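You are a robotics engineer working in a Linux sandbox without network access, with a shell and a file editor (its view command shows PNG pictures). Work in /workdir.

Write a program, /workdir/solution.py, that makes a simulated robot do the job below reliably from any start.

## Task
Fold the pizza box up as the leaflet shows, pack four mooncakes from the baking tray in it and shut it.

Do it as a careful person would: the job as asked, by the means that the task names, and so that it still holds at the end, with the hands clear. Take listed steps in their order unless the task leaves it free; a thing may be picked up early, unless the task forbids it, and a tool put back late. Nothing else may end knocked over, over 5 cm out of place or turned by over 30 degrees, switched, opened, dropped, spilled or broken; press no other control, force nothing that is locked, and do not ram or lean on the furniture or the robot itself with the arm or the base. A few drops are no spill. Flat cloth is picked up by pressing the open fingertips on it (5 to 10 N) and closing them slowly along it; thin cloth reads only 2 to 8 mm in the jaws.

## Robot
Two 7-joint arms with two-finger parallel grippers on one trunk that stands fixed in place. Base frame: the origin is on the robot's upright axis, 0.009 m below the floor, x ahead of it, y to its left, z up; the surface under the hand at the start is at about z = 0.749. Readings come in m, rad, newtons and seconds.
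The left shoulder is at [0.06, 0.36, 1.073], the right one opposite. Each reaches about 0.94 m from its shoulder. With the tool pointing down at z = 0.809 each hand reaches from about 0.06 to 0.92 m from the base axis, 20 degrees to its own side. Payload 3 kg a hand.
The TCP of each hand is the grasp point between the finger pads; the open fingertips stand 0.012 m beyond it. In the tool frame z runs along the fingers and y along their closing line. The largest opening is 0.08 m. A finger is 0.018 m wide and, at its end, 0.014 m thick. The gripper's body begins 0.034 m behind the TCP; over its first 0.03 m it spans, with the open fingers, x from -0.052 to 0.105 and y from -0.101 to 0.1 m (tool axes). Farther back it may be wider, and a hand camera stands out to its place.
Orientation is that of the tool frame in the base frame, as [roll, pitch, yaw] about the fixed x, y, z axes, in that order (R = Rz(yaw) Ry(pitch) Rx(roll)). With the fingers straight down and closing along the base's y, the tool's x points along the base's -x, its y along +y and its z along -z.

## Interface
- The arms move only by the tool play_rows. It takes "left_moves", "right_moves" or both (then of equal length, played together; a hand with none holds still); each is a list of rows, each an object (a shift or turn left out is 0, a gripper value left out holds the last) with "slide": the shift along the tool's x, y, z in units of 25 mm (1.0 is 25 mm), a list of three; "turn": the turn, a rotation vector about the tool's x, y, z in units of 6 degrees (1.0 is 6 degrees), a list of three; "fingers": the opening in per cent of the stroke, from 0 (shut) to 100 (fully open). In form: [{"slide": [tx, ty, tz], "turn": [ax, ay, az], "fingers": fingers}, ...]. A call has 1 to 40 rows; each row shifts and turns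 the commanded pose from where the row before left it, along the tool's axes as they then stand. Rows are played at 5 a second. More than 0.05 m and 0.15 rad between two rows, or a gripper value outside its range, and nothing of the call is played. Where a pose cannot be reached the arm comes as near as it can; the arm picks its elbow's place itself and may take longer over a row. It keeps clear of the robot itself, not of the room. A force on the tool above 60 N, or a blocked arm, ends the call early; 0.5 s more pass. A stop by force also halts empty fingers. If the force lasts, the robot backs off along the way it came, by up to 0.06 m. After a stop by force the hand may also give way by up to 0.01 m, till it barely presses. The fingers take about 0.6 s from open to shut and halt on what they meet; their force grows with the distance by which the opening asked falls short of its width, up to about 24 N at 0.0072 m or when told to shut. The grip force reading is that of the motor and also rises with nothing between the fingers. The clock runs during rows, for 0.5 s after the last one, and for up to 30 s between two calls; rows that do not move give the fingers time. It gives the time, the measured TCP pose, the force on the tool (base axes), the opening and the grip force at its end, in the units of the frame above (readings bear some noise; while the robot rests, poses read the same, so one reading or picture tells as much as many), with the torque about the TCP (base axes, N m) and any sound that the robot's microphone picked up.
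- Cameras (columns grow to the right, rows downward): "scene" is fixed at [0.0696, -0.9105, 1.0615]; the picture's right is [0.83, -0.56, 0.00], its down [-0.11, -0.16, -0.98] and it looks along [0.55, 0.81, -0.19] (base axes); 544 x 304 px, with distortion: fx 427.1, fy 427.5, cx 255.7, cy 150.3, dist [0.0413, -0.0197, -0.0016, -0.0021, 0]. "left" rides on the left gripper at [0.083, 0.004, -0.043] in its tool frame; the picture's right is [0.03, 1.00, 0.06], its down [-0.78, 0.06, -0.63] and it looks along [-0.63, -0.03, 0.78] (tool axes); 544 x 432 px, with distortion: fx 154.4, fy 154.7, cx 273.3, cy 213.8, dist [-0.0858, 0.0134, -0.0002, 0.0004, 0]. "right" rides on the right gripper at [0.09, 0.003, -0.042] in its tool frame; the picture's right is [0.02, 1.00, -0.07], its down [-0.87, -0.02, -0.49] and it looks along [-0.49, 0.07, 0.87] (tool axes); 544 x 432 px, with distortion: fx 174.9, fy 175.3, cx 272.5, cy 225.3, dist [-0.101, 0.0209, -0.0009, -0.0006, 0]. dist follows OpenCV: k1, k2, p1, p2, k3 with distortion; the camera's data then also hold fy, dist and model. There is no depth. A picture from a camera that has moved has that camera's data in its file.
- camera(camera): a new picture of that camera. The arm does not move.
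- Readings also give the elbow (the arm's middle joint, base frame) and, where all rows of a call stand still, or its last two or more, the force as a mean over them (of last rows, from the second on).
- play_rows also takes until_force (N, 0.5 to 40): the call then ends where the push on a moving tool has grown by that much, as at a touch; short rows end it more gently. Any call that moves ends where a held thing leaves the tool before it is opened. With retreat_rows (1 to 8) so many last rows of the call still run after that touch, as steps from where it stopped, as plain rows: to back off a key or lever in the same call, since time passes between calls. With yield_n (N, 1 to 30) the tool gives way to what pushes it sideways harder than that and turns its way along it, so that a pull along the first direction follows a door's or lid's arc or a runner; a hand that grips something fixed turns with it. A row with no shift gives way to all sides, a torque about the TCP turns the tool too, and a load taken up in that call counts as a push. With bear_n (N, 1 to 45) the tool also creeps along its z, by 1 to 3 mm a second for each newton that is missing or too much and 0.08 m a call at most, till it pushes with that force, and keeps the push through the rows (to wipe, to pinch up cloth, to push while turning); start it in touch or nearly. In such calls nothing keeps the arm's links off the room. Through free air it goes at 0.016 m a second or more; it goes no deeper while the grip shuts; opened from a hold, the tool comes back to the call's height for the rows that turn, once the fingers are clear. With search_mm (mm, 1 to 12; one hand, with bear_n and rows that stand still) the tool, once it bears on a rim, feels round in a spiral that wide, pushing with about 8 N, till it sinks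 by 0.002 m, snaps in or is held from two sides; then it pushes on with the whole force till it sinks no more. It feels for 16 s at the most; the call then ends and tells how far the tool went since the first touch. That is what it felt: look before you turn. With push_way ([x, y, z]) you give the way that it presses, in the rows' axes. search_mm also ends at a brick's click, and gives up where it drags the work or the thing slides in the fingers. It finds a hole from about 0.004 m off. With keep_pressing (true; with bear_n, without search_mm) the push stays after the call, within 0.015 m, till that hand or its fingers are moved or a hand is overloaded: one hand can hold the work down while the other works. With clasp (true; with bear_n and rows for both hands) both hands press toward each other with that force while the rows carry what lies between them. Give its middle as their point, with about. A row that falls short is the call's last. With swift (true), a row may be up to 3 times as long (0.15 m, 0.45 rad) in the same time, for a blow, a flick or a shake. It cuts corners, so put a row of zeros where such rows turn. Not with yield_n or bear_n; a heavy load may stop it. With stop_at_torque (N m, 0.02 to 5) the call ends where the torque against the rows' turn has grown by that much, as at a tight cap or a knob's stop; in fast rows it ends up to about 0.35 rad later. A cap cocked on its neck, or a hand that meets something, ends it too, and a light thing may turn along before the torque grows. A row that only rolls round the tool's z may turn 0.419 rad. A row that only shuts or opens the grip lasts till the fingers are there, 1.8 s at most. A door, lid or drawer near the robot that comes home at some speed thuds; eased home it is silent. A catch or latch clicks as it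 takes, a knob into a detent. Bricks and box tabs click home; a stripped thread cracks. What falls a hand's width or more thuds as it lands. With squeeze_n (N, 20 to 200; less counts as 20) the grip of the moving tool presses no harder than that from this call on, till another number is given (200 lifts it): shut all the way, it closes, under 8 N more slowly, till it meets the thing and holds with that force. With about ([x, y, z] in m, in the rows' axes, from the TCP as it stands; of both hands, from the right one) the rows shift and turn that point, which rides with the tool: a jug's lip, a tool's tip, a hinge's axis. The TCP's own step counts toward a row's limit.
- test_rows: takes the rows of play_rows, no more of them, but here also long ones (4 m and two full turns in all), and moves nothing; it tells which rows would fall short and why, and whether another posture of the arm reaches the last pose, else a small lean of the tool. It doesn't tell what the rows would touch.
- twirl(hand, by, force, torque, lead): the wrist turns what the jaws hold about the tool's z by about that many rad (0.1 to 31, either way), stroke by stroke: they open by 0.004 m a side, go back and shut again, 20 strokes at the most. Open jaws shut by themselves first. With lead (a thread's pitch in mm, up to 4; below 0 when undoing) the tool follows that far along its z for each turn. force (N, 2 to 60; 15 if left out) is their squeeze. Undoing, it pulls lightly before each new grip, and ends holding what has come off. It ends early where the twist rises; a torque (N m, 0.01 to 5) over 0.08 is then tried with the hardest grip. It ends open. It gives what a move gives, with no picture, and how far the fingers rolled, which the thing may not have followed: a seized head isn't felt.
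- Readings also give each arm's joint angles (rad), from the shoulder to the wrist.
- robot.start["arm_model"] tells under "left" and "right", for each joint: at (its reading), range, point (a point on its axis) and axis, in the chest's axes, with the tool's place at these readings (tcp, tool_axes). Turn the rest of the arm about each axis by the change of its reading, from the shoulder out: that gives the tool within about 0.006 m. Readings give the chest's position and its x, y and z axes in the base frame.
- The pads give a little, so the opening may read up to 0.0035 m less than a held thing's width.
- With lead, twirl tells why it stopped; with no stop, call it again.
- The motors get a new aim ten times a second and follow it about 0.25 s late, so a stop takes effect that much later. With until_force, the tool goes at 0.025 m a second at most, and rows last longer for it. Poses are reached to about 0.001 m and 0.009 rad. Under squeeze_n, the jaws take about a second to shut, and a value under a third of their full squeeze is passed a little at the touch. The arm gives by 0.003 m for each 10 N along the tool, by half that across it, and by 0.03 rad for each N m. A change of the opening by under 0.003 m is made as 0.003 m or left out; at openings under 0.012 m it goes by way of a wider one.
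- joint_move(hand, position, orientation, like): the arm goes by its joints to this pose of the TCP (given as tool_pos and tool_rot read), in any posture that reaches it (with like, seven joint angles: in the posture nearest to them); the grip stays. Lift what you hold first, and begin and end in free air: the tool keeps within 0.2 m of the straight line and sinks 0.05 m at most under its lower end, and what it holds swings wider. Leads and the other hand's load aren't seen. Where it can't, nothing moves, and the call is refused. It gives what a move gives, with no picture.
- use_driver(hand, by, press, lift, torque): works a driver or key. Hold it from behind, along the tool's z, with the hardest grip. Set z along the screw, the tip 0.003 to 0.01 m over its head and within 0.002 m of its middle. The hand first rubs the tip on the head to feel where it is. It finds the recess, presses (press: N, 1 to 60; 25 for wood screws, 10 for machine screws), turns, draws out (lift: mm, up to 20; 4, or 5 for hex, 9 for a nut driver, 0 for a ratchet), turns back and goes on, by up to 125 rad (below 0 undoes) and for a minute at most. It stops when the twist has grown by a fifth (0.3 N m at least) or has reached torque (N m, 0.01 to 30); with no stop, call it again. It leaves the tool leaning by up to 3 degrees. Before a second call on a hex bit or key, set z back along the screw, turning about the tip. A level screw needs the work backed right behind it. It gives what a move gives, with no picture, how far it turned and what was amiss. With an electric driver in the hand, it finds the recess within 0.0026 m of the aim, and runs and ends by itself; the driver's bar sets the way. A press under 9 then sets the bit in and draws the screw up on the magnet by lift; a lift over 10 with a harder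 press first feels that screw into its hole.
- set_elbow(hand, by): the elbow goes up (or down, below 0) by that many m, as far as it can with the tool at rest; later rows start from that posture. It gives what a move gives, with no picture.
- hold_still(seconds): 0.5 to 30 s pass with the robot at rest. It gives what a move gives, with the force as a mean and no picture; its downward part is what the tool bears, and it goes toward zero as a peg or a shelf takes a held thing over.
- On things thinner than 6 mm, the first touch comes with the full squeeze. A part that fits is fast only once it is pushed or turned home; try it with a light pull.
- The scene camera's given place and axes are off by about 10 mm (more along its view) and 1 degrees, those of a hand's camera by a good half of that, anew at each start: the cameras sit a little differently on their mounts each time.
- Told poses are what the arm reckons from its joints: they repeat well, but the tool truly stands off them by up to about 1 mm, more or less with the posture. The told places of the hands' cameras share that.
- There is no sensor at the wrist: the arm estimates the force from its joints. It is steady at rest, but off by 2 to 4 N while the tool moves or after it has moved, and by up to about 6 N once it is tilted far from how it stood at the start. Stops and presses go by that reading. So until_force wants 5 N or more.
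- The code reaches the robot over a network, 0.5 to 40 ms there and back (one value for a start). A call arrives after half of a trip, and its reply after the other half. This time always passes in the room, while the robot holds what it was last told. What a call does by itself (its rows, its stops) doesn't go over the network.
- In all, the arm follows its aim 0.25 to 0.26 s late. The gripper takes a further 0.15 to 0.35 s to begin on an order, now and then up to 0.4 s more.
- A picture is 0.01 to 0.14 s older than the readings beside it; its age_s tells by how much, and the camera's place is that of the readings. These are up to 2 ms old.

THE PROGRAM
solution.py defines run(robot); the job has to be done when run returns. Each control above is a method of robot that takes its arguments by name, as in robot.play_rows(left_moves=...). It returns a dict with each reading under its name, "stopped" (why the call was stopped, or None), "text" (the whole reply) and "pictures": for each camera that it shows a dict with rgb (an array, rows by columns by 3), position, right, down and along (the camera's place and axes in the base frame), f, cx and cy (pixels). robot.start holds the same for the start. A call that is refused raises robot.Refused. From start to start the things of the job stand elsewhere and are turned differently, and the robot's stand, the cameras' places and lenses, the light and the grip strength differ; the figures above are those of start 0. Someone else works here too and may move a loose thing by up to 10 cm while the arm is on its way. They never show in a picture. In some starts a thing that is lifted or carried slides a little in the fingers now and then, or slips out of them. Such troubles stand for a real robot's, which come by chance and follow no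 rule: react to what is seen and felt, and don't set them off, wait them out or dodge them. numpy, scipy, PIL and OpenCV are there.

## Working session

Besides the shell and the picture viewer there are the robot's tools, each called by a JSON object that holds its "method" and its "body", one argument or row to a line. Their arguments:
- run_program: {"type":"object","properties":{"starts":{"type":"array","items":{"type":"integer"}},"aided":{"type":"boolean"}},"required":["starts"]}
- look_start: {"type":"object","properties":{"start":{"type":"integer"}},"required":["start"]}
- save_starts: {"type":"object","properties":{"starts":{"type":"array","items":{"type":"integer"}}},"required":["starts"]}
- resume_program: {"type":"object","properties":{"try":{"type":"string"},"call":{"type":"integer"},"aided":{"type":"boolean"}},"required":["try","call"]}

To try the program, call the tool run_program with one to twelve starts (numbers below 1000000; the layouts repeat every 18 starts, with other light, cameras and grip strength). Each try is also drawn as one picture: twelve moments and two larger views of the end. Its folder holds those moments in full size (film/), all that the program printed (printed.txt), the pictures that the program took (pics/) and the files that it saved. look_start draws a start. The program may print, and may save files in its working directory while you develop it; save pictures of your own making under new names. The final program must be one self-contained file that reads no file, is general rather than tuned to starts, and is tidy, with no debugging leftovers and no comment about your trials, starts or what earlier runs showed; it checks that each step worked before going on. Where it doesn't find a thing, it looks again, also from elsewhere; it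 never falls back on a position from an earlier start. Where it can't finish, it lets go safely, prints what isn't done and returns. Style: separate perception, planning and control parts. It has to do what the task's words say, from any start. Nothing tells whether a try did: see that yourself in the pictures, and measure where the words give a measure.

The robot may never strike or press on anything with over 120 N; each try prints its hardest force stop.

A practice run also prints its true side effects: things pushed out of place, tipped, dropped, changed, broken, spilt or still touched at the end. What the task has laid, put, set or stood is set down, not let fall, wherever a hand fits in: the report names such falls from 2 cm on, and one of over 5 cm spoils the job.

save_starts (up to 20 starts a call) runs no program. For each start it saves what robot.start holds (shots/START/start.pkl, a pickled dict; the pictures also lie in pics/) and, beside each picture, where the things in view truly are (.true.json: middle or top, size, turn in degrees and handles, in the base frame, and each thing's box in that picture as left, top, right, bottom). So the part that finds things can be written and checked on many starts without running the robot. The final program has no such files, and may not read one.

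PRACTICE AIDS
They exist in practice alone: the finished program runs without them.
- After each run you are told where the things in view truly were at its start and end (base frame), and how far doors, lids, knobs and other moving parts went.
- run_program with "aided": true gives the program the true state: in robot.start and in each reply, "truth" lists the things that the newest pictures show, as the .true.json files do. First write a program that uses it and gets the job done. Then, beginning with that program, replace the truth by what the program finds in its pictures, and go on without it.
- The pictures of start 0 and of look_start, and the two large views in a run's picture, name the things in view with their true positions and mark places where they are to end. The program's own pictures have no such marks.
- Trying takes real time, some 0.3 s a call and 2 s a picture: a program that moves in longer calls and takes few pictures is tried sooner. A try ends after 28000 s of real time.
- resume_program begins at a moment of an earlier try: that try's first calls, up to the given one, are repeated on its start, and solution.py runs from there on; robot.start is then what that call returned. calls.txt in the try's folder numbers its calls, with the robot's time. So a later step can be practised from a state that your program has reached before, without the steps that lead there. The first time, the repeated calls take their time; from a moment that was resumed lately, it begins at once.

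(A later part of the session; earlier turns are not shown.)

```bash
cd /workdir; cat src/planning.py src/control.py src/dev.py; cat mk.py; cat q
```

```text
# ---------------------------------------------------------------------------
# Planning
# ---------------------------------------------------------------------------

FOREARM = ((290, 0, 57), (230, 0, 55), (180, 50, 42), (140, 78, 30), (110, 84, 30), (80, 88, 32),
           (50, 92, 34), (0, 80, 52), (0, 35, 52), (0, 0, 50))
HAND = ([(0, 0, -245, 48), (0, 0, -210, 48), (0, 0, -175, 48), (0, 0, -135, 46), (60, 0, -125, 28),
         (-35, 0, -60, 22), (-35, 0, -85, 22), (55, 0, -65, 15), (88, 0, -50, 20)]
        + [(0, y, z, radius) for y in (-78, -39, 0, 39, 78) for z, radius in ((-57, 24), (-90, 27))])


class Kinematics:
    """One arm's joints, from the model that the robot tells."""

    def __init__(self, start, hand):
        model = start["arm_model"][hand]
        chest = shift(*np.multiply(start["chest position"], 1000.0))
        chest[:3, :3] = np.transpose(start["chest axes"])
        self.side = 1.0 if hand == LEFT else -1.0
        self.home = np.array(model["at"])
        self.limits = np.array(model["range"])
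        self.points = apply(chest, np.multiply(model["point"], 1000.0))
        self.axes = np.array(model["axis"]) @ chest[:3, :3].T
        self.tool = chest @ shift(*np.multiply(model["tcp"], 1000.0))
        self.tool[:3, :3] = chest[:3, :3] @ np.transpose(model["tool_axes"])

    def forward(self, joints):
        """Tool pose, and a point on and the direction of each joint's axis."""
        turns = Rotation.from_rotvec(self.axes * (joints - self.home)[:, None]).as_matrix()
        pose, points, axes = np.eye(4), [], []
        for point, axis, rotation in zip(self.points, self.axes, turns):
            points.append(apply(pose, point))
            axes.append(pose[:3, :3] @ axis)
            step = shift(*(point - rotation @ point))
            step[:3, :3] = rotation
            pose = pose @ step
        return pose @ self.tool, np.array(points), np.array(axes)

    def swivel(self, points):
        """Angle by which the elbow is swung outward about the line from shoulder to wrist."""
        line = points[4] - points[0]
        line /= np.linalg.norm(line)
        outward = np.cross((0.0, 0.0, 1.0), line)
        elbow = points[3] - points[0]
        return np.degrees(np.arctan2(self.side * elbow @ outward, elbow @ np.cross(line, outward)))

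    def solve(self, pose, swivel, seed=None):
        """Joint angles for a tool pose and an elbow swivel, or None."""
        if seed is None:
            reach = pose[:3, 3] - 207.0 * pose[:3, 2] - self.points[0]
            bearing = np.degrees(np.arctan2(reach[1], reach[0]))
            roll = wrap(self.side * (yaw_of(pose) - bearing) - 135.0) - 45.0
            seed = np.radians([-self.side * bearing - swivel, 10.0 + 0.7 * swivel, swivel, 115.0,
                               -0.5 * swivel, 50.0, roll])
        joints = np.array(seed, float)
        for _ in range(40):
            now, points, axes = self.forward(joints)
            miss = np.r_[(pose[:3, 3] - now[:3, 3]) / 300.0,
                         now[:3, :3] @ np.radians(rotation_between(now, pose))]
            jacobian = np.r_[np.cross(axes, now[:3, 3] - points).T / 300.0, axes.T]
            swing = np.radians(swivel - self.swivel(points))
            if np.abs(miss).max() < 1e-4 and abs(swing) < 0.01:
                joints[6] = (joints[6] - self.limits[6].mean() + np.pi) % (2 * np.pi) + self.limits[6].mean() - np.pi
                return joints
            side = self.side * np.cross(points[3] - points[0], points[4] - points[0])
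            side *= np.linalg.norm(points[4] - points[0]) / (side @ side)
            row = np.r_[np.cross(axes[:3], points[3] - points[:3]) @ side, np.zeros(4)]
            system = np.r_[jacobian, [row]]
            step = np.linalg.solve(system.T @ system + 1e-4 * np.eye(7), system.T @ np.r_[miss, swing])
            joints += step * min(1.0, 0.5 / np.abs(step).max())
        return None

    def margin(self, joints):
        """Least distance of a joint from its ends."""
        return np.degrees(min((joints - self.limits[:, 0]).min(), (self.limits[:, 1] - joints).min()))

    def spheres(self, joints):
        """Middles and radii of balls that fill the arm and its hand."""
        pose, points, axes = self.forward(joints)
        shoulder, upper, elbow, wrist = points[[0, 2, 3, 4]]
        along, inward = -self.side * axes[4], -self.side * axes[5]
        balls = [(shoulder + share * (upper - shoulder), 60.0) for share in (0.4, 0.6, 0.8)]
        balls += [(elbow + offset * axes[3], 56.0) for offset in (-58.0, 0.0, 58.0)]
        balls += [(wrist - back * along + offset * inward, radius) for back, offset, radius in FOREARM]
        balls += [(apply(pose, place), radius) for *place, radius in HAND]
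        return np.array([middle for middle, _ in balls]), np.array([radius for _, radius in balls])
# ---------------------------------------------------------------------------
# Control
# ---------------------------------------------------------------------------

FULL_OPENING = 80.0


class Arms:
    """Plays paths of absolute tool poses and keeps the latest readings."""

    def __init__(self, robot, kinematics):
        self.robot = robot
        self.kinematics = kinematics
        self.reading = robot.start
        if "left_tool_pos" not in self.reading:
            self.reading = robot.hold_still(seconds=0.5)
        self.aim = {hand: self.pose(hand) for hand in HANDS}
        self.heard = ""

    def pose(self, hand):
        pose = shift(*np.multiply(self.reading[hand + "_tool_pos"], 1000.0))
        pose[:3, :3] = Rotation.from_euler("xyz", self.reading[hand + "_tool_rot"]).as_matrix()
        return pose

    def force(self, hand):
        return np.array(self.reading[hand + "_ft_force"], float)

    def opening(self, hand):
        return 1000.0 * self.reading[hand + "_gripper_width"]

    def lag(self, hand):
        """How far the tool is held off its aim."""
        return self.pose(hand)[:3, 3] - self.aim[hand][:3, 3]

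    def _note(self, reply):
        self.reading = reply
        self.heard += " ".join(line for line in reply["text"].splitlines() if "sound" in line or "click" in line)

    def _steps(self, paths, speed, spin):
        """Cuts the paths into poses a row apart, equally many for each hand."""
        steps = {hand: [] for hand in paths}
        last = {hand: self.aim[hand] for hand in paths}
        for k in range(max(len(path) for path in paths.values())):
            goal = {hand: path[min(k, len(path) - 1)] for hand, path in paths.items()}
            count = 1 + int(max(max(np.linalg.norm(goal[h][:3, 3] - last[h][:3, 3]) * 5.0 / speed,
                                    np.linalg.norm(rotation_between(last[h], goal[h])) * 5.0 / spin)
                                for h in paths))
            for hand in paths:
                steps[hand] += [blend(last[hand], goal[hand], (i + 1) / count) for i in range(count)]
            last = goal
        return steps

    def _rows(self, hand, poses):
        return [{"slide": (apply(inverse(a), b[:3, 3]) / 25.0).tolist(),
                 "turn": (rotation_between(a, b) / 6.0).tolist()}
                for a, b in zip([self.aim[hand]] + poses, poses)]

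    def move(self, paths, speed=200.0, spin=40.0, grip=None, **options):
        """Moves the hands along {hand: [poses]} at `speed` mm/s; `grip` is {hand: opening}."""
        steps = self._steps(paths, speed, spin)
        for first in range(0, len(next(iter(steps.values()))), 40):
            part = {hand: poses[first:first + 40] for hand, poses in steps.items()}
            rows = {hand + "_moves": self._rows(hand, poses) for hand, poses in part.items()}
            for hand, opening in (grip or {}).items():
                rows[hand + "_moves"][0]["fingers"] = 100.0 * opening / FULL_OPENING
            self._note(self.robot.play_rows(**rows, **options))
            for hand, poses in part.items():
                self.aim[hand] = poses[-1]
            if self.reading["stopped"] or "out of reach" in self.reading["text"]:
                for hand in part:
                    self.aim[hand] = self.pose(hand)
                raise Failed("a move ended early: %s" % (self.reading["stopped"] or "out of reach"))

    def grip(self, hand, opening, **options):
        rows = [{"fingers": 100.0 * opening / FULL_OPENING}, {}, {}]
        self._note(self.robot.play_rows(**{hand + "_moves": rows}, **options))

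    def joints(self, hand):
        return np.array(self.reading[hand + "_joint angles"], float)

    def swivel(self, hand):
        arm = self.kinematics[hand]
        return arm.swivel(arm.forward(self.joints(hand))[1])

    def way_to(self, hand, pose):
        """A straight path on which the wrist rolls the way round that its range allows."""
        arm, start = self.kinematics[hand], self.aim[hand]
        roll = wrap(yaw_of(inverse(start) @ pose))
        joints = arm.solve(pose, self.swivel(hand))
        if joints is not None:
            roll += 360.0 * round((-arm.side * np.degrees(joints[6] - self.joints(hand)[6]) - roll) / 360.0)
        return [blend(start, pose @ turn("z", -roll), share) @ turn("z", share * roll)
                for share in (1 / 3, 2 / 3, 1.0)]

    def swing_elbow(self, hand, swivel):
        """Swings the elbow out to `swivel`; the tool ends where it is."""
        pose = self.aim[hand]
        like = self.kinematics[hand].solve(pose, swivel, self.joints(hand))
        self._note(self.robot.joint_move(
            hand=hand, position=(pose[:3, 3] / 1000.0).tolist(),
            orientation=Rotation.from_matrix(pose[:3, :3]).as_euler("xyz").tolist(), like=like.tolist()))
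import pickle, base64
np.set_printoptions(precision=1,suppress=True,linewidth=200)
NAMES={'left side':'LS','right side':'RS','left front ear':'LFE','right front ear':'RFE','front wall':'FW','wall top':'WT','inner wall':'IW','left back ear':'LBE','right back ear':'RBE','back wall':'BW','lid':'LID','left lid wing':'LW','right lid wing':'RW','lid flap':'FL'}
class Spy:
    def __init__(s,robot,n0=0):
        s._r=robot; s.cakes=[]; s.n=n0; s.T={}; s.live=set(); s.P=[]; s.start=robot.start; s.Refused=robot.Refused; s.last=robot.start; s._u(robot.start)
    def _u(s,r):
        if 'truth' in r:
            s.live=set(); s.cakes=[t for t in r['truth'] if t['name']=='mooncake']
            for t in r['truth']:
                k=t['name'].replace('pizza box ',''); s.T[k]=t; s.live.add(k)
    def __getattr__(s,name):
        f=getattr(s._r,name)
        def g(**kw):
            s.n+=1; r=f(**kw); s._u(r)
            if name=='camera':
                r['state']=s.last; r['n']=s.n; s.P.append(r); pickle.dump(r,open('P%03d.pkl'%(len(s.P)-1),'wb'))
            elif 'left_tool_pos' in r: s.last=r
            return r
        return g
class DevArms(Arms):
    box=np.eye(4); z0=749.1; quiet=False; hide='LS RS LFE RFE FW WT IW'.split()
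    def truebox(s):
        T=s.robot.T; c=np.array(T['pizza box']['centre'])*1000
        loc={'back wall':(86.6,0),'front wall':(-86.6,0),'left side':(0,81.6),'right side':(0,-81.6)}
        Rb=turn('z',T['pizza box']['yaw']+90)[:3,:3]
        est=[c]+[np.array(T[k]['pivot'])*1000-Rb@[*v,0] for k,v in loc.items() if k in s.robot.live]
        o=np.mean([e for e in est if np.linalg.norm(e-c)<2.5],0)
        return flat_pose(o[0],o[1],s.z0,T['pizza box']['yaw']+90)
    def frame(s):
        s.box=s.truebox(); return s.box
    def ang(s):
        T=s.robot.T
        if 'pizza box' not in T: return ''
        b=T['pizza box']; d=apply(inverse(s.box),np.array(b['centre'])*1000)
        return '#%.0f,%.0f,%.0f y%.0f t%s '%(*d,wrap(b['yaw']+90-yaw_of(s.box)),b['tilt'])+' '.join(f"{v}{'' if k in s.robot.live else '~'}{T[k]['now']:.0f}" for k,v in NAMES.items() if k in T and abs(T[k]['now'])>1.5 and v not in s.hide)
    def show(s,h):
        B=s.box[:3,:3].T; f=lambda v,n=0:','.join(f'{x:.{n}f}' for x in v)
        ex=[l[:150] for l in s.reading['text'].split('\n') if l and not l.startswith(('time','left_','right_','chest','left joints','right joints'))]
        print(s.robot.n,h[0],f(apply(inverse(s.box)@s.pose(h),TIP)),'e',f(B@s.lag(h),1),'F',f(B@s.force(h)),'w%.0f'%s.opening(h),s.ang(),*ex)
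    def move(s,paths,*a,**k):
        try: Arms.move(s,paths,*a,**k)
        except Failed: 
            for h in paths: s.show(h)
            raise
        if not s.quiet:
            for h in paths: s.show(h)
    def grip(s,h,*a,**k):
        Arms.grip(s,h,*a,**k)
        if not s.quiet: s.show(h)
    def go(s,h,poses,speed=200,w=None,**k):
        s.move({h:[s.box@p for p in poses]},speed,grip=None if w is None else {h:w},**k)
    def rel(s,h,v,speed=200,w=None,**k):
        s.go(h,[shift(*v)@inverse(s.box)@s.aim[h]],speed,w,**k)
    def jump(s,h,pose,sw=None,w=None):
        q=s.quiet; s.quiet=True
        s.move({h:s.way_to(h,s.box@pose)},grip=None if w is None else {h:w}); s.quiet=q
        if sw is not None: s.swing_elbow(h,sw); s.post(h)
    def post(s,h):
        K=s.kinematics[h]; print(s.robot.n,h[0],'posture',np.round(s.joints(h),2).tolist(),'sw %.0f'%K.swivel(K.forward(s.joints(h))[1]),'lag',s.lag(h))
    def pic(s,c): return s.robot.camera(camera=c)
    def mark(s,name,**extra):
        st=dict(n=s.robot.n,aim=dict(s.aim),box=s.box,z0=s.z0,T=s.robot.T,extra=extra,start=s.start,reading={k:v for k,v in s.reading.items() if "joint" in k or "width" in k})
        pickle.dump(st,open('mark_%s.pkl'%name,'wb')); print('MARK',name,s.robot.n)
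def begin(robot):
    st=pickle.loads(base64.b64decode(STATE)) if STATE else None
    spy=Spy(robot,st['n'] if st else 0); start=st['start'] if st else {k:v for k,v in robot.start.items() if k in('arm_model','chest position','chest axes')}; a=DevArms(spy,{h:Kinematics(start,h) for h in HANDS}); a.start=start
    if st:
        a.aim=st['aim']; a.box=st['box']; a.z0=st['z0']; spy.T={**st['T'],**spy.T}; a.extra=st['extra']
    return a
#!/usr/bin/env python3
"""mk.py exp.py [run mark]  -> solution.py for an experiment"""
import sys,glob,base64,pickle,os
parts=[p for p in ['geometry','model','perception','planning','control','job','dev'] if os.path.exists(f'src/{p}.py')]
src='\n\n'.join(open(f'src/{p}.py').read() for p in parts)
st=''
if len(sys.argv)>2:
    f=glob.glob(f'runs/{int(sys.argv[2]):03d}_*/mark_{sys.argv[3]}.pkl')[0]; b=open(f,'rb').read(); st=base64.b64encode(b).decode()
    import pickletools
    ns={'__name__':'solution'}
    try: print('resume',f.split('/')[1],pickle.loads(b)['n'])
    except Exception as e: print(e)
open('solution.py','w').write(src+f'\nSTATE={st!r}\n'+open(sys.argv[1]).read())
compile(open('solution.py').read(),'s','exec')
#!/bin/bash
cd /workdir && PYTHONPATH=$PYTHONPATH:/workdir python3 "$@"
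```

```bash
cd /workdir; cat tmp/steps.py; echo ------; cat tmp/steps2.py; echo ------; cat tmp/x054.py | tail -60
```

```text
def ear(sx,sy,th,ph,s=38,r=22):
    u=np.array([0,sy*cos(th),sin(th)]); n=np.array([0,-sy*sin(th),cos(th)]); e=np.array([sx,0,0])
    p=np.array([sx*83.2,sy*81.6,1.5])+r*u+s*(cos(ph)*e+sin(ph)*n)
    m=-sin(ph)*e+cos(ph)*n
    m2=m[:2]/np.linalg.norm(m[:2]); off=1.5+9*abs(m2[0])+14*abs(m2[1])
    return (p[0]-off*m2[0],p[1]-off*m2[1],p[2]-4)
def HOLD(ang=90,z=0): return shift(0,81.6,1.5+z)@turn('x',ang-90)@shift(0,-81.6,-1.5)@tool((53,81.6,16),0,20,0)
def sides(a):
    S=lambda y,z:tool((50,y,z),0,tip=(0,-30,12))
    a.go(RIGHT,[S(135,2)]+[S(81.6+48*cos(t)+1.5*sin(t),max(2,48*sin(t)-8)) for t in (10,15,25,35,45,55,65,75,80)],50)
    a.grip(RIGHT,24)
    a.go(RIGHT,[HOLD(90,23),HOLD()],60)
    a.grip(RIGHT,0)
    a.grip(LEFT,50)
    a.go(RIGHT,[HOLD(90,-2)],40)
    O=lambda y,z,lean=0:tool((-20,y,z),180,10,180,tip=(0,14,12))
    a.rel(LEFT,(0,-25,8),100)
    a.rel(LEFT,(0,-10,35),100)
    a.go(LEFT,[O(-140,65)],w=0)
    a.go(LEFT,[O(-135,12)])
    Q=lambda t,r=36:O(-81.6-r*cos(t)-1.5*sin(t),1.5+r*sin(t)-1.5*cos(t))
    a.go(LEFT,[O(-122,16),O(-105,32),Q(90),Q(110),Q(125),Q(140,38),Q(155,40),Q(170,42)],60); a.show(LEFT)
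    a.robot.hold_still(seconds=4)
    a.go(LEFT,[Q(140),Q(125),Q(100),O(-110,35)],80); a.show(LEFT)
def ears(a):
    a.go(LEFT,[tool((-120,-130,25),180,10,180)])
    a.go(LEFT,[tool(ear(-1,-1,75,ph),180,10,180) for ph in range(-15,106,15)],60); a.show(LEFT)
    a.go(LEFT,[tool(ear(-1,-1,75,ph),180,10,180) for ph in range(90,20,-20)],100)
    a.rel(LEFT,(0,0,60))
    a.go(LEFT,[tool((-120,110,80),180,15,180),tool((-120,110,22),180,15,180)])
    a.go(LEFT,[tool(ear(-1,1,90,ph),180,15,180) for ph in range(0,106,15)],60)
    a.go(LEFT,[tool(ear(-1,1,90,ph),180,15,180) for ph in range(90,20,-20)],100)
    a.rel(LEFT,(0,0,60)); a.pic('left'); a.show(LEFT)
def wall(a):
    a.box=a.box@shift(x=60)
    def lifted(h): return shift(0,81.6,h)@turn('x',np.degrees(np.arcsin(0.9*h/163)))@shift(0,-81.6,0)
    Y=40
    F=lambda x,z:tool((x,Y,z),-90,35,180,tip=(0,25,12))
    def G(fw,ab):
        m=0.5*fw+0.5*ab
        return tool((-86.6-48*cos(fw)-6.9*cos(m)-26*cos(ab),Y,1.5+48*sin(fw)+6.9*sin(m)+26*sin(ab)),-90,90-ab,180,tip=(0,0,0))
    a.go(RIGHT,[shift(-60,0,0)@HOLD(80,10),HOLD(68,47)],60)
    a.jump(LEFT,lifted(47)@F(-205,60),w=50)
    a.go(LEFT,[lifted(47)@F(-205,-14)])
    a.pic('left')
    a.go(LEFT,[lifted(47)@F(-180,-14),lifted(47)@F(-177,0),lifted(47)@G(12,55)],40); a.show(LEFT)
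    a.grip(LEFT,0); a.show(LEFT)
    a.move({LEFT:[a.box@lifted(47*(1-t))@G(12+28*t,55+7*t) for t in (.25,.5,.75,1)],RIGHT:[a.box@HOLD(68,47-49*t) for t in (.25,.5,.75,1)]},40); a.show(LEFT)
    a.go(LEFT,[G(40+50*t,62+38*t) for t in (.25,.5,.75,1)],40); a.show(LEFT)
    a.go(RIGHT,[HOLD(90,-2)],40)
    a.go(LEFT,[G(45+47*t,60+35*t) for t in (.75,.5,.25,0)],60)
    a.grip(LEFT,44)
    a.go(LEFT,[G(45,60)@shift(z=-45)],100); a.pic('left'); a.show(LEFT)
------
def FRONT(t=0,z=0): return shift(-88,0,z)@turn('y',-t)@shift(88,0,0)@tool((-83,10,13),-90,0,180)
def back_ear(a,sy,w=17):
    def at(ph,z=28,s=32):
        off=1.5+9*abs(sin(ph))+7*abs(cos(ph))
        return tool((83.2+s*cos(ph)+off*sin(ph),sy*(81.6-s*sin(ph)+off*cos(ph)),z),0,25,0,tip=(0,sy*27,12))
    S=lambda x,w,z=28:tool((x,sy*(83.1-w/2),z),0,25,0)
    a.go(RIGHT,[at(-25,65),at(-25)],w=40)
    a.go(RIGHT,[at(ph) for ph in range(-15,91,15)]+[S(60,32)],80); a.show(RIGHT)
    a.go(RIGHT,[S(60,w)],15,w=w); a.grip(RIGHT,w); a.show(RIGHT)
    a.go(RIGHT,[S(60,32)],15,w=40)
    a.go(RIGHT,[S(95,32),S(95,32,65)],100); a.show(RIGHT)
def LIDP(bw,lid,t=0): return shift(-88,0,0)@turn('y',-t)@shift(88+86.6,0,1.5)@turn('y',-bw)@shift(48,0,0)@turn('y',-lid)
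def WING(sy,psi,miss=0,a0=134,d=27,g=40,back=0):
    # hand on the wing's front corner, in the lid's frame
    return shift(a0+back,sy*77,0)@turn('x',sy*psi)@shift(0,sy*d,0)@turn('x',sy*(miss-90))@tool((0,0,0),0,90-g,0,tip=(0,0,0))
def FLAP(psi,miss=0,y=0,d=26,back=0):
    return shift(163.9,y,0)@turn('y',-psi)@tool((d,0,0),-90,90-miss,0,tip=(0,0,back))
def truelid(a):
    T=a.robot.T; p=apply(inverse(a.box),np.array(T['lid']['centre'])*1000); lid=T['lid']['now']
    bw=np.degrees(np.arctan2(p[2]-1.5,p[0]-86.6)-np.arctan2(82*sin(lid),48+82*cos(lid))); print('lid',round(bw),lid,'lid' in a.robot.live); return bw,lid
def swing(a,to):
    b=a.box; a.move({LEFT:[b@FRONT(2,3),to@FRONT(2,3),to@FRONT(0,-2)]},80); a.box=to
def CL(sy,bw,lid,psi,lean=35,a0=125,d=24,out=0):
    p=apply(LIDP(bw,lid),(a0,sy*(77+d*cos(psi)+1.5*sin(psi)+out),d*sin(psi)-1.5*cos(psi)))
    return tool(p,sy*90,lean,sy*90,tip=(-9,0,12))
def both(a,specs,speed=60,**k):
    a.move({h:[a.box@CL(sy,*s,**k) for s in specs] for h,sy in ((LEFT,-1),(RIGHT,1))},speed)
def live(a): return 'truth' in a.reading
def STR(sy,y,w,a0=130,g=58):
    # straddle: fingertips at |Y|=y, lower pad on the lid's outer face
    return shift(a0,sy*y,w/2-1.5)@turn('x',-sy*90)@tool((0,0,0),0,90-g,0)
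def STRF(x,w): return tool((163.9+x,0,w/2-1.5),-90,90,0)
def OVER(which,x,z,w=80):
    # pusher's contact corner at x outward of the hinge, z above the table; the other finger just above the lid
    lam=np.degrees(np.arcsin((z-4.5)/(w+14)))
    if which==0: return tool((298.5+x,0,z),-90,lam,180,tip=(0,-w/2,12))
    return tool((134.6+115,which*(77+x),z),-45*which,lam,180+45*which,tip=(9,-which*w/2,12))
def overbend(a,which,top=166):
    up=lambda t:shift(86.6,0,0)@turn('y',-t)@shift(-86.6,0,0)
    P=lambda psi,d:OVER(which,d*cos(psi)+1.5*sin(psi),1.5+d*sin(psi)-1.5*cos(psi))
    a.jump(RIGHT,shift(z=75)@up(12)@OVER(which,38,20),w=80)
    a.go(RIGHT,[up(12)@OVER(which,38,20),up(6)@OVER(which,38,20),OVER(which,38,20)],80); a.pic('right'); a.show(RIGHT)
    a.go(RIGHT,[OVER(which,29,20),OVER(which,18,26),OVER(which,5,30),P(105,30)],40); a.pic('scene'); a.show(RIGHT)
    a.go(RIGHT,[P(120,31),P(135,32),P(150,33),P(top,34)],40); a.pic('right'); a.show(RIGHT)
    a.go(RIGHT,[P(150,33),P(135,32),P(120,31),P(105,30),OVER(which,15,30)],60); a.pic('right'); a.show(RIGHT)
    a.go(RIGHT,[up(12)@OVER(which,15,25),shift(z=75)@up(12)@OVER(which,15,25)],80)
def PW(sy,x,z,a0=100): return tool((134.6+a0,sy*(77+x),z),sy*90,18,sy*90,tip=(-9,0,12))
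def pw(a,pts,speed=50): a.move({h:[a.box@PW(sy,*p) for p in pts] for h,sy in ((LEFT,-1),(RIGHT,1))},speed)
def on(psi,d): return (d*cos(psi)+1.5*sin(psi),1.5+d*sin(psi)-1.5*cos(psi))
def PIV(sy,x,z,press=5):
    lam=np.degrees(np.arcsin((z-3)/94)); rho=94*cos(lam)
    phi=np.degrees(np.arctan2(9,rho)+np.arcsin((77+x-28)/np.hypot(rho,9)))
    return tool((164.6,sy*28,3-press),sy*(phi-90),lam+0.3*max(press,0),180+sy*phi,tip=(0,sy*54,12))
def pivot(a,sy,hold=0):
    a.jump(RIGHT,PIV(sy,36,17,-60),w=80)
    a.go(RIGHT,[PIV(sy,36,17,-5)],100); a.go(RIGHT,[PIV(sy,36,17)],30); a.show(RIGHT)
    a.move({RIGHT:[a.box@PIV(sy,*p) for p in [(29,20),(18,27),(5,31),on(105,31),on(120,31),on(135,32),on(150,33),on(165,34),on(176,35)]]},40,20); a.pic('right'); a.show(RIGHT)
    if hold: a.robot.hold_still(seconds=hold)
    a.move({RIGHT:[a.box@PIV(sy,*p) for p in [on(150,33),on(120,31),(5,31),(18,27)]]},60,30); a.pic('right'); a.show(RIGHT)
    a.go(RIGHT,[PIV(sy,18,27,-60)],100)
def BACK(bw,lid,a0,lean,t=0,off=0): return tool(apply(LIDP(bw,lid,t),(a0,0,-1.5-off)),0,lean,0,tip=(-9,0,12))
def HORN(dx=0,dz=0): return tool((-87+dx,0,51+dz),180,40,180,tip=(9,0,12))
def raise_back(a):
    a.go(LEFT,[FRONT(5,3),FRONT(15,3),FRONT(25)],60)
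    a.go(RIGHT,[shift(60,0,60)@BACK(-3,0,140,75,25,12),shift(60,0,10)@BACK(-3,0,140,75,25,12)],w=0)
    a.go(RIGHT,[BACK(-3,0,140,75,25,12)],80); a.pic('scene'); a.show(RIGHT)
    S=(.25,.5,.75,1)
    a.move({LEFT:[a.box@FRONT(25*(1-s),-2*s) for s in S],RIGHT:[a.box@BACK(50*s,0,140,75-15*s,25*(1-s)) for s in S]},60)
    a.go(RIGHT,[BACK(b,l,140,60) for b,l in ((60,1),(70,2),(80,3),(90,8))],80); a.pic('scene'); a.show(RIGHT); a.robot.hold_still(seconds=6)
    a.go(RIGHT,[BACK(b,0,140,65) for b in (80,70,60,50,40,30)],80); a.pic('scene'); a.show(RIGHT)
def close(a):
    for s in ((50,0,140,60),(70,1,120,60),(88,4,90,55),(90,15,70,45),(90,30,55,35),(90,50,60,30),(90,62,80,28),(90,72,100,25),(90,78,108,25),(90,84,110,25)):
        a.go(RIGHT,[BACK(*s)],60); a.pic('scene'); a.show(RIGHT)
def BACK2(bw,lid,a0,lean,cam=0,off=0):
    L=LIDP(bw,lid); p=tool(apply(L,(a0,0,-1.5-off)),cam,lean,0); n=L[:3,2]
    return shift(*(-n*(9*abs(n@p[:3,0])+14*abs(n@p[:3,1]))))@p
def SPAN(th,dx=0,zr=40):
    e=90-th; lam=e+np.degrees(np.arcsin((1.5+(49.5-zr)*cos(e)-1.5*sin(e))/80))
    return tool((88.1+dx,0,zr),-90,lam,0,tip=(0,-40,12))
def STOP(x,z,lean=65): return tool((x,0,z),0,lean,180,tip=(9,0,12))
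def cakes(a):
    for sx,sy in ((1,1),(1,-1),(-1,1),(-1,-1)):
        a.move({LEFT:[tool((540,170,749+120),150)]},grip={LEFT:58}); a.pic('left')
        C=[np.array(k['centre'][:2])*1000 for k in a.robot.cakes if k['centre'][1]>0] or [np.array([500,200.])]
        C.sort(key=lambda p:p[1]); c=C[0]
        az=max(range(60,181,10),key=lambda az:min([80]+[np.linalg.norm(c+s*38*np.array([-sin(az),cos(az)])-o) for o in C[1:] for s in (1,-1)]))
        P=lambda z:tool((*c,749.1+z),az)
        a.move({LEFT:[P(50)]}); a.pic('left'); c0=c
        c=min([np.array(k['centre'][:2])*1000 for k in a.robot.cakes] or [c],key=lambda p:np.linalg.norm(p-c))
        a.move({LEFT:[P(35)]}); a.move({LEFT:[P(13)]},60)
        w0=a.opening(LEFT); a.grip(LEFT,w0-round(w0-42.6)+.35)
        a.move({LEFT:[P(70)]},100)
        Q=lambda z:tool((30*sx,30*sy,z),180+45*sx*sy)
        a.go(LEFT,[Q(70)]); a.go(LEFT,[Q(12)],60); a.grip(LEFT,53); a.go(LEFT,[Q(80)],100)
def pivot(a,sy,top=152,hold=8):
    a.jump(RIGHT,PIV(sy,36,17,-110),w=80)
    a.go(RIGHT,[PIV(sy,36,17,-5)],100); a.go(RIGHT,[PIV(sy,36,17)],30); a.robot.hold_still(seconds=2); a.pic('right'); a.show(RIGHT)
    a.move({RIGHT:[a.box@PIV(sy,*p) for p in [(29,20),(18,27),(5,31),on(105,31),on(120,31),on(135,32),on(top,33)]]},40,20); a.pic('right'); a.show(RIGHT)
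    if hold: a.robot.hold_still(seconds=hold)
    a.move({RIGHT:[a.box@PIV(sy,*p) for p in [on(135,32),on(120,31),(5,31),(18,27)]]},60,30); a.pic('right'); a.show(RIGHT)
    a.go(RIGHT,[PIV(sy,18,27,-60)],100)
------
def run(robot):
    a=begin(robot); a.quiet=True; a.hide+=['LBE','RBE']
    def look(h=RIGHT): a.pic('scene'); a.show(h)
    a.go(LEFT,[FRONT(0,0)],80); a.grip(LEFT,0); a.go(LEFT,[FRONT(0,-2)],20)
    a.jump(RIGHT,tool((230,0,200),0),w=0); a.go(RIGHT,[LIDP(b,0)@tool((125,0,1.5),0,b/2,0) for b in (45,30,20,10,0)],100); a.robot.hold_still(seconds=5); a.rel(RIGHT,(0,0,80)); look()
    pivot(a,1,166); pivot(a,-1,162); a.mark('over')
    a.jump(RIGHT,shift(60,0,60)@BACK(-3,0,140,75,25,12)); raise_back(a); a.rel(RIGHT,(80,0,40)); a.mark('raised')
    a.grip(LEFT,30); a.rel(LEFT,(0,0,110)); cakes(a); look(); a.mark('packed')
    a.jump(LEFT,STOP(-110,110),w=70); a.go(LEFT,[STOP(-100,46)]); a.go(LEFT,[STOP(-88,46)],30); a.pic('left'); a.mark('stop')
    a.go(RIGHT,[BACK2(31,0,210,63),BACK2(31,0,145,63)])
    a.go(RIGHT,[BACK2(*s) for s in ((50,0,145,63),(55,0,148,66,-45),(60,0,150,70,-90),(75,1,150,70,-90),(88,4,145,70,-90),(90,15,130,65,-90))],80); look()
    a.go(RIGHT,[BACK2(*s) for s in ((90,30,90,55,-90),(90,40,70,48,-90),(90,50,55,42,-90))],80); look(); a.grip(RIGHT,80)
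    a.go(RIGHT,[SPAN(52,6,48),SPAN(55,3),SPAN(62),SPAN(70)],60); look(); a.pic('left'); a.mark('span')
    a.go(LEFT,[STOP(-118,46),STOP(-115,85,55),STOP(-100,98,55)],60); look(LEFT)
    for f in (60,80,100,112):
        p=apply(LIDP(90,70)@shift(163.9)@turn('y',-f),(26,0,-1.5)); a.go(LEFT,[STOP(p[0],p[2],55)],30); look(LEFT)
    a.mark('bent')
    a.move({LEFT:[a.box@STOP(-72,70,55)],RIGHT:[a.box@SPAN(79.5)]},20); look()
    a.go(LEFT,[STOP(-100,75,55)],30); look(LEFT); a.mark('tucked')
    a.go(RIGHT,[SPAN(85),SPAN(93)],30); look(); a.robot.hold_still(seconds=8); a.mark('pressed')
    a.rel(RIGHT,(8,0,0),20); look(); a.rel(RIGHT,(0,0,60),30); look()
```

```bash
cd /workdir; cat kin.py; echo -----; cat dry.py; echo -----; cat devlib.py; ls runs | tr '\n' ' '
```

```text
import pickle
exec(open('/workdir/src/geometry.py').read())
import os
if os.path.exists('/workdir/src/model.py'): exec(open('/workdir/src/model.py').read())
exec(open('/workdir/src/planning.py').read())
np.set_printoptions(precision=2,suppress=True,linewidth=200)
_s=pickle.load(open('/workdir/shots/0/start.pkl','rb'))
K={h:Kinematics(_s,h) for h in HANDS}
for _k in K.values(): _k.limits[3,1]=2.95
def gap(ql,qr):
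    a,ra=K[LEFT].spheres(ql); b,rb=K[RIGHT].spheres(qr)
    d=np.linalg.norm(a[:,None]-b,axis=2)-ra[:,None]-rb
    return round(d.min()),tuple(int(i) for i in np.unravel_index(d.argmin(),d.shape))
def pair(pl,sl,pr,sr):
    ql=K[LEFT].solve(pl,sl); qr=K[RIGHT].solve(pr,sr)
    if ql is None or qr is None: return None
    return gap(ql,qr)[0],round(K[LEFT].margin(ql)),round(K[RIGHT].margin(qr))
def follow(k,q,pose,W=None):
    for _ in range(6):
        now,points,axes=k.forward(q)
        miss=np.r_[(pose[:3,3]-now[:3,3])/1000,now[:3,:3]@np.radians(rotation_between(now,pose))]
        if np.abs(miss).max()<1e-5: break
        J=np.r_[np.cross(axes,now[:3,3]-points).T/1000,axes.T]
        q=q+J.T@np.linalg.solve(J@J.T+1e-6*np.eye(6),miss)
    return q
exec(open('/workdir/src/perception.py').read())
def rpose(r,h):
    p=shift(*np.multiply(r[h+'_tool_pos'],1000.)); p[:3,:3]=Rotation.from_euler('xyz',r[h+'_tool_rot']).as_matrix(); return p
-----
"""dry run of solution.py on a kinematic mock: prints arm clearance and joint margins per call"""
import sys,os,base64,io,contextlib
from kin import *
import kin
class Mock:
    class Refused(Exception): pass
    def __init__(s,reading,n=0,z0=749.1,verbose=True):
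        s.q={h:np.array(reading[h+'_joint angles']) for h in HANDS}; s.w={h:reading[h+'_gripper_width'] for h in HANDS}
        s.aim={h:K[h].forward(s.q[h])[0] for h in HANDS}; s.n=n; s.z0=z0; s.log=[]; s.verbose=verbose
        s.start={**kin._s,**s.reply()}
    def reply(s):
        r=dict(time=0,stopped=None,text='',pictures={})
        for h in HANDS:
            r[h+'_tool_pos']=s.aim[h][:3,3]/1000; r[h+'_tool_rot']=Rotation.from_matrix(s.aim[h][:3,:3]).as_euler('xyz')
            r[h+'_ft_force']=[0,0,0]; r[h+'_gripper_width']=s.w[h]; r[h+'_joint angles']=list(s.q[h]); r[h+'_finger_force']=0
        return r
    def play_rows(s,**kw):
        s.n+=1; hs=[h for h in HANDS if h+'_moves' in kw]; g=(999,); m=(999,); low=999; tr=999; err=0
        for i in range(len(kw[hs[0]+'_moves'])):
            for h in hs:
                row=kw[h+'_moves'][i]; d=shift(*np.multiply(row.get('slide',[0,0,0]),25)); d[:3,:3]=Rotation.from_rotvec(np.radians(np.multiply(row.get('turn',[0,0,0]),6))).as_matrix()
                s.aim[h]=s.aim[h]@d; s.q[h]=follow(K[h],s.q[h],s.aim[h])
                err=max(err,np.linalg.norm(K[h].forward(s.q[h])[0][:3,3]-s.aim[h][:3,3]))
                if 'fingers' in row: s.w[h]=row['fingers']*0.0008
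                mm=np.degrees(np.minimum(s.q[h]-K[h].limits[:,0],K[h].limits[:,1]-s.q[h])); m=min(m,(round(mm.min()),h[0]+str(mm.argmin()+1)))
                c,r=K[h].spheres(s.q[h]); tr=min(tr,(np.hypot(c[3:,0],c[3:,1])-r[3:]).min())
                low=min(low,apply(s.aim[h],[(0,100,-34),(0,-100,-34),(105,0,-34),(-52,0,-43)])[:,2].min()-s.z0)
            g=min(g,gap(s.q[LEFT],s.q[RIGHT]))
        s.log.append((s.n,g,m,low,tr,err))
        if s.verbose and (s.verbose>1 or g[0]<35 or m[0]<12 or low<8 or tr<100 or err>1): print(s.n,''.join(h[0] for h in hs),'gap',g,'margin',m,'low %.0f trunk %.0f err %.0f'%(low,tr,err),'sw',[round(K[h].swivel(K[h].forward(s.q[h])[1])) for h in HANDS],*([s.q[h] for h in hs] if s.verbose>2 else []),file=sys.stderr)
        return s.reply()
    def joint_move(s,hand,position,orientation,like): s.n+=1; s.q[hand]=np.array(like); return s.reply()
    def hold_still(s,**k): s.n+=1; return s.reply()
    def camera(s,**k): s.n+=1; return dict(pictures={})
if __name__=='__main__':
    ns={}; exec(open('/workdir/solution.py').read(),ns)
    st=pickle.loads(base64.b64decode(ns['STATE'])) if ns['STATE'] else None
    m=Mock(st['reading'] if st else kin._s,st['n'] if st else 0,verbose=len(sys.argv))
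    if st: m.aim=dict(st['aim'])
    os.makedirs('/tmp/dry',exist_ok=True); os.chdir('/tmp/dry')
    with contextlib.redirect_stdout(io.StringIO()): ns['run'](m)
    print('dry ok',m.n)
-----
import pickle,numpy as np,cv2
from PIL import Image
def project(pic,P):
    P=np.asarray(P,float); d=P-np.asarray(pic['position'])
    x=d@np.asarray(pic['right']);y=d@np.asarray(pic['down']);z=d@np.asarray(pic['along'])
    z=np.maximum(z,1e-4)
    x=x/z;y=y/z;k1,k2,p1,p2,k3=pic['dist'];r2=x*x+y*y
    g=1+k1*r2+k2*r2**2+k3*r2**3
    xd=x*g+2*p1*x*y+p2*(r2+2*x*x);yd=y*g+p1*(r2+2*y*y)+2*p2*x*y
    return np.stack([pic['f']*xd+pic['cx'],pic['fy']*yd+pic['cy']],-1)
def rect(pic,o,ex,ey,xr,yr,res):
    X,Y=np.meshgrid(np.arange(xr[0],xr[1],res),np.arange(yr[1],yr[0],-res))
    P=np.asarray(o)+X[...,None]*ex+Y[...,None]*ey
    uv=project(pic,P).astype('float32')
    return cv2.remap(pic['rgb'],uv[...,0],uv[...,1],cv2.INTER_CUBIC)
def save(a,f,g=1.0): Image.fromarray(np.clip(a*g,0,255).astype('uint8')).save(f)
def sheet(run,idx=None,cols=3,g=1.8,out='tmp/a.png',scale=1,crop=None):
    import glob
    P=pickle.load(open(glob.glob(f'runs/{run:03d}_*/P.pkl')[0],'rb'))
    ims=[]
    for i,p in enumerate(P):
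        if idx is not None and i not in idx: continue
        (c,pic),=p['pictures'].items(); a=pic['rgb']
        if c!='scene': a=a[::-1,::-1]
        b=np.zeros((432,544,3),'uint8'); b[:a.shape[0]]=np.clip(a*g,0,255)
        if crop: b=b[crop[1]:crop[3],crop[0]:crop[2]].copy()
        if scale!=1: b=cv2.resize(b,None,fx=scale,fy=scale,interpolation=cv2.INTER_CUBIC if scale>1 else cv2.INTER_AREA)
        cv2.putText(b,str(i)+' '+str(p.get('tag','')),(5,15),0,0.5,(255,255,0)); ims.append(b)
    while len(ims)%cols: ims.append(ims[0]*0)
    save(np.vstack([np.hstack(ims[i:i+cols]) for i in range(0,len(ims),cols)]),out)
    return P
def load(run):
    import glob
    return [pickle.load(open(f,'rb')) for f in sorted(glob.glob(f'runs/{run:03d}_*/P[0-9]*.pkl'))]
def sheet(run,idx=None,cols=3,g=1.8,out='tmp/a.png',scale=1,crop=None):
    P=load(run); ims=[]
    for i,p in enumerate(P):
        if idx is not None and i not in idx: continue
        (c,pic),=p['pictures'].items(); a=pic['rgb']
        if c!='scene': a=a[::-1,::-1]
        b=np.zeros((432,544,3),'uint8'); b[:a.shape[0]]=np.clip(a*g,0,255)
        if crop: b=b[crop[1]:crop[3],crop[0]:crop[2]].copy()
        if scale!=1: b=cv2.resize(b,None,fx=scale,fy=scale,interpolation=cv2.INTER_CUBIC if scale>1 else cv2.INTER_AREA)
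        cv2.putText(b,str(i),(5,15),0,0.5,(255,255,0)); ims.append(b)
    while len(ims)%cols: ims.append(ims[0]*0)
    save(np.vstack([np.hstack(ims[i:i+cols]) for i in range(0,len(ims),cols)]),out)
    return P
002_start0 003_start0 004_start0 005_start0 006_start0 007_start0 008_start0 009_start0 010_start0 011_start0 012_start0 013_start0 014_start0 015_start0 016_start0 017_start0 018_start0 019_start0 020_start0 021_start0 022_start0 023_start0 024_start0 025_start0 026_start0 027_start0 028_start0 029_start0 030_start0 031_start0 032_start0 033_start0 034_start0 035_start0 036_start0 037_start0 038_start0 039_start0 040_start0 041_start0 042_start0 043_start0 044_start0 045_start0 046_start0 047_start0 048_start0 049_start0 050_start0 051_start0 052_start0 053_start0 054_start0 
```

```bash
cd /workdir; for n in 020 022 023 025 ; do echo "=== $n"; awk '/^STATE=/{f=1;next} f' runs/${n}_start0/solution.py | cut -c1-260; done
```

```text
=== 020
def run(robot):
    a=begin(robot); a.pic('scene'); B=a.frame(); a.quiet=True
    # two-handed push from the far side into a work pose
    PL=lambda z,o=0:tool((-165,77+9+o,z),-90); PR=lambda z,o=0:tool((230,118+9+o,z),-90)
    a.move({LEFT:[B@PL(120,8)]},grip={LEFT:0})
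    a.move({RIGHT:[B@PR(120,8)]},grip={RIGHT:0})
    a.move({LEFT:[B@PL(20,8)],RIGHT:[B@PR(20,8)]})
    a.quiet=False
    a.move({LEFT:[B@PL(0.5,8)],RIGHT:[B@PR(0.5,8)]},40)
    G=flat_pose(480,-150,a.z0,-85)
    a.move({LEFT:[blend(B,G,t)@PL(0.5) for t in np.linspace(0,1,5)],RIGHT:[blend(B,G,t)@PR(0.5) for t in np.linspace(0,1,5)]},50)
    a.move({LEFT:[G@PL(0.5,5),G@PL(120,5)],RIGHT:[G@PR(0.5,5),G@PR(120,5)]},100)
    a.box=G; a.show(LEFT); a.frame()
    a.mark('pushed')
    print(a.reading['left_joint angles'],a.reading['right_joint angles'])
    tilt(a)
def tilt(a):
    a.quiet=True
    H=lambda z:tool((0,104,z),90)
    a.jump(RIGHT,H(120),50)
    a.go(RIGHT,[H(20)],w=80); a.quiet=False
    a.go(RIGHT,[H(-6)],40)
    # left: closed fingers, outer corner on the near edge
    def P(th,r,dz=0.4,lean=0):
        return tool((0,81.6-r*cos(th)+(dz-1.5)*sin(th),1.5+r*sin(th)+(dz-1.5)*cos(th)),180,lean,-90,tip=(0,14,12))
    a.go(LEFT,[shift(z=100)@P(0,220),shift(z=20)@P(0,220)],w=0)
    a.go(LEFT,[P(0,220),P(0,208)],30)
    a.pic('left')
    for t0,t1 in((0,5),(5,15),(15,30),(30,45)):
        a.go(LEFT,[P(t,208,lean=t*0.7) for t in np.arange(t0+1.25,t1+.1,1.25)],60)
    a.pic('left'); a.pic('scene')
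    a.go(LEFT,[P(t,208,lean=t*0.7) for t in np.arange(42.5,15,-2.5)],60)
    a.go(LEFT,[P(17,225,lean=12)],60)
    a.mark('tilted')
    print(a.reading['left_joint angles'],a.reading['right_joint angles'])
=== 022
def run(robot):
    a=begin(robot)
    a.swing_elbow(RIGHT,40); a.post(RIGHT)
    a.quiet=True
    H=lambda z:tool((10,108,z),90,8,90,tip=(8,0,12))
    def P(th,r,dz=0.4):
        return tool((-10,81.6-r*cos(th)+(dz-1.5)*sin(th),1.5+r*sin(th)+(dz-1.5)*cos(th)),180,min(2*th,35),-140,tip=(0,14,12))
    a.jump(LEFT,shift(z=100)@P(0,220),w=0)
    a.go(LEFT,[shift(z=20)@P(0,220)])
    a.jump(RIGHT,shift(x=150)@H(100))
    a.go(RIGHT,[H(20)],w=80); a.quiet=False
    a.go(RIGHT,[H(-7)],40); a.post(RIGHT); a.post(LEFT)
    a.go(LEFT,[P(0,220),P(0,208)],30)
    a.pic('left')
    for t0,t1 in((0,5),(5,15),(15,30),(30,45)):
        a.go(LEFT,[P(t,208) for t in np.arange(t0+1.25,t1+.1,1.25)],60)
    a.pic('left'); a.pic('scene')
    a.go(LEFT,[P(t,208) for t in np.arange(42.5,15,-2.5)],60)
    a.go(LEFT,[P(17,225)],60)
    a.mark('tilted')
=== 023
def run(robot):
    a=begin(robot)
    a.quiet=True
    def P(th,r,dz=0.0):
        return tool((-10,81.6-r*cos(th)+(dz-1.5)*sin(th),1.5+r*sin(th)+(dz-1.5)*cos(th)),180,min(1.2*th,50),-90,tip=(0,14,12))
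    a.go(LEFT,[shift(z=20)@P(0,220)])
    a.rel(RIGHT,(0,0,-3),40)
    a.quiet=False
    a.go(LEFT,[P(0,220),P(0,205)],30)
    a.pic('left')
    for t0,t1 in((0,5),(5,10),(10,15),(15,25),(25,35),(35,45)):
        a.go(LEFT,[P(t,205) for t in np.arange(t0+1.25,t1+.1,1.25)],60)
    a.pic('left'); a.pic('scene')
    a.go(LEFT,[P(t,205) for t in np.arange(42.5,15,-2.5)],60)
    a.go(LEFT,[P(17,225)],60)
    a.mark('tilted')
=== 025
def run(robot):
    a=begin(robot)
    X=-50
    F=lambda y,z:tool((X,y,z),180,35,-90,tip=(0,-30,12))
    arc=lambda t,r:(81.6-r*cos(t),1.5+r*sin(t))
    def G(t,ab):
        y,z=arc(t,163.2); return tool((X,y-28*cos(ab),z+28*sin(ab)),180,90-ab,-90,tip=(0,0,0))@turn('y',-10)
    a.go(LEFT,[F(-150,60),F(-140,10)],100,w=60)
    a.go(LEFT,[F(-121,10)],40)
    a.go(LEFT,[F(*arc(6,200)),F(*arc(15,196))],60)
    a.go(LEFT,[G(20,55)],60)
    a.pic('left')
    a.grip(LEFT,0)
    a.go(LEFT,[G(t,65-t/2) for t in (15,10,5,0)],60)
    a.pic('left')
    a.rel(RIGHT,(0,0,70),100)
    S=lambda y,z:tool((50,y,z),0,tip=(0,-30,12))
    a.jump(RIGHT,S(140,70),40,w=60)
    a.go(RIGHT,[S(140,5)],100)
    a.pic('right')
    a.mark('rs')
    a.go(RIGHT,[S(81.6+48*cos(t)+1.5*sin(t),max(5,48*sin(t)-9)) for t in (15,25,35,45)],40)
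    a.go(RIGHT,[S(95,25)],40)
    a.pic('scene')
```

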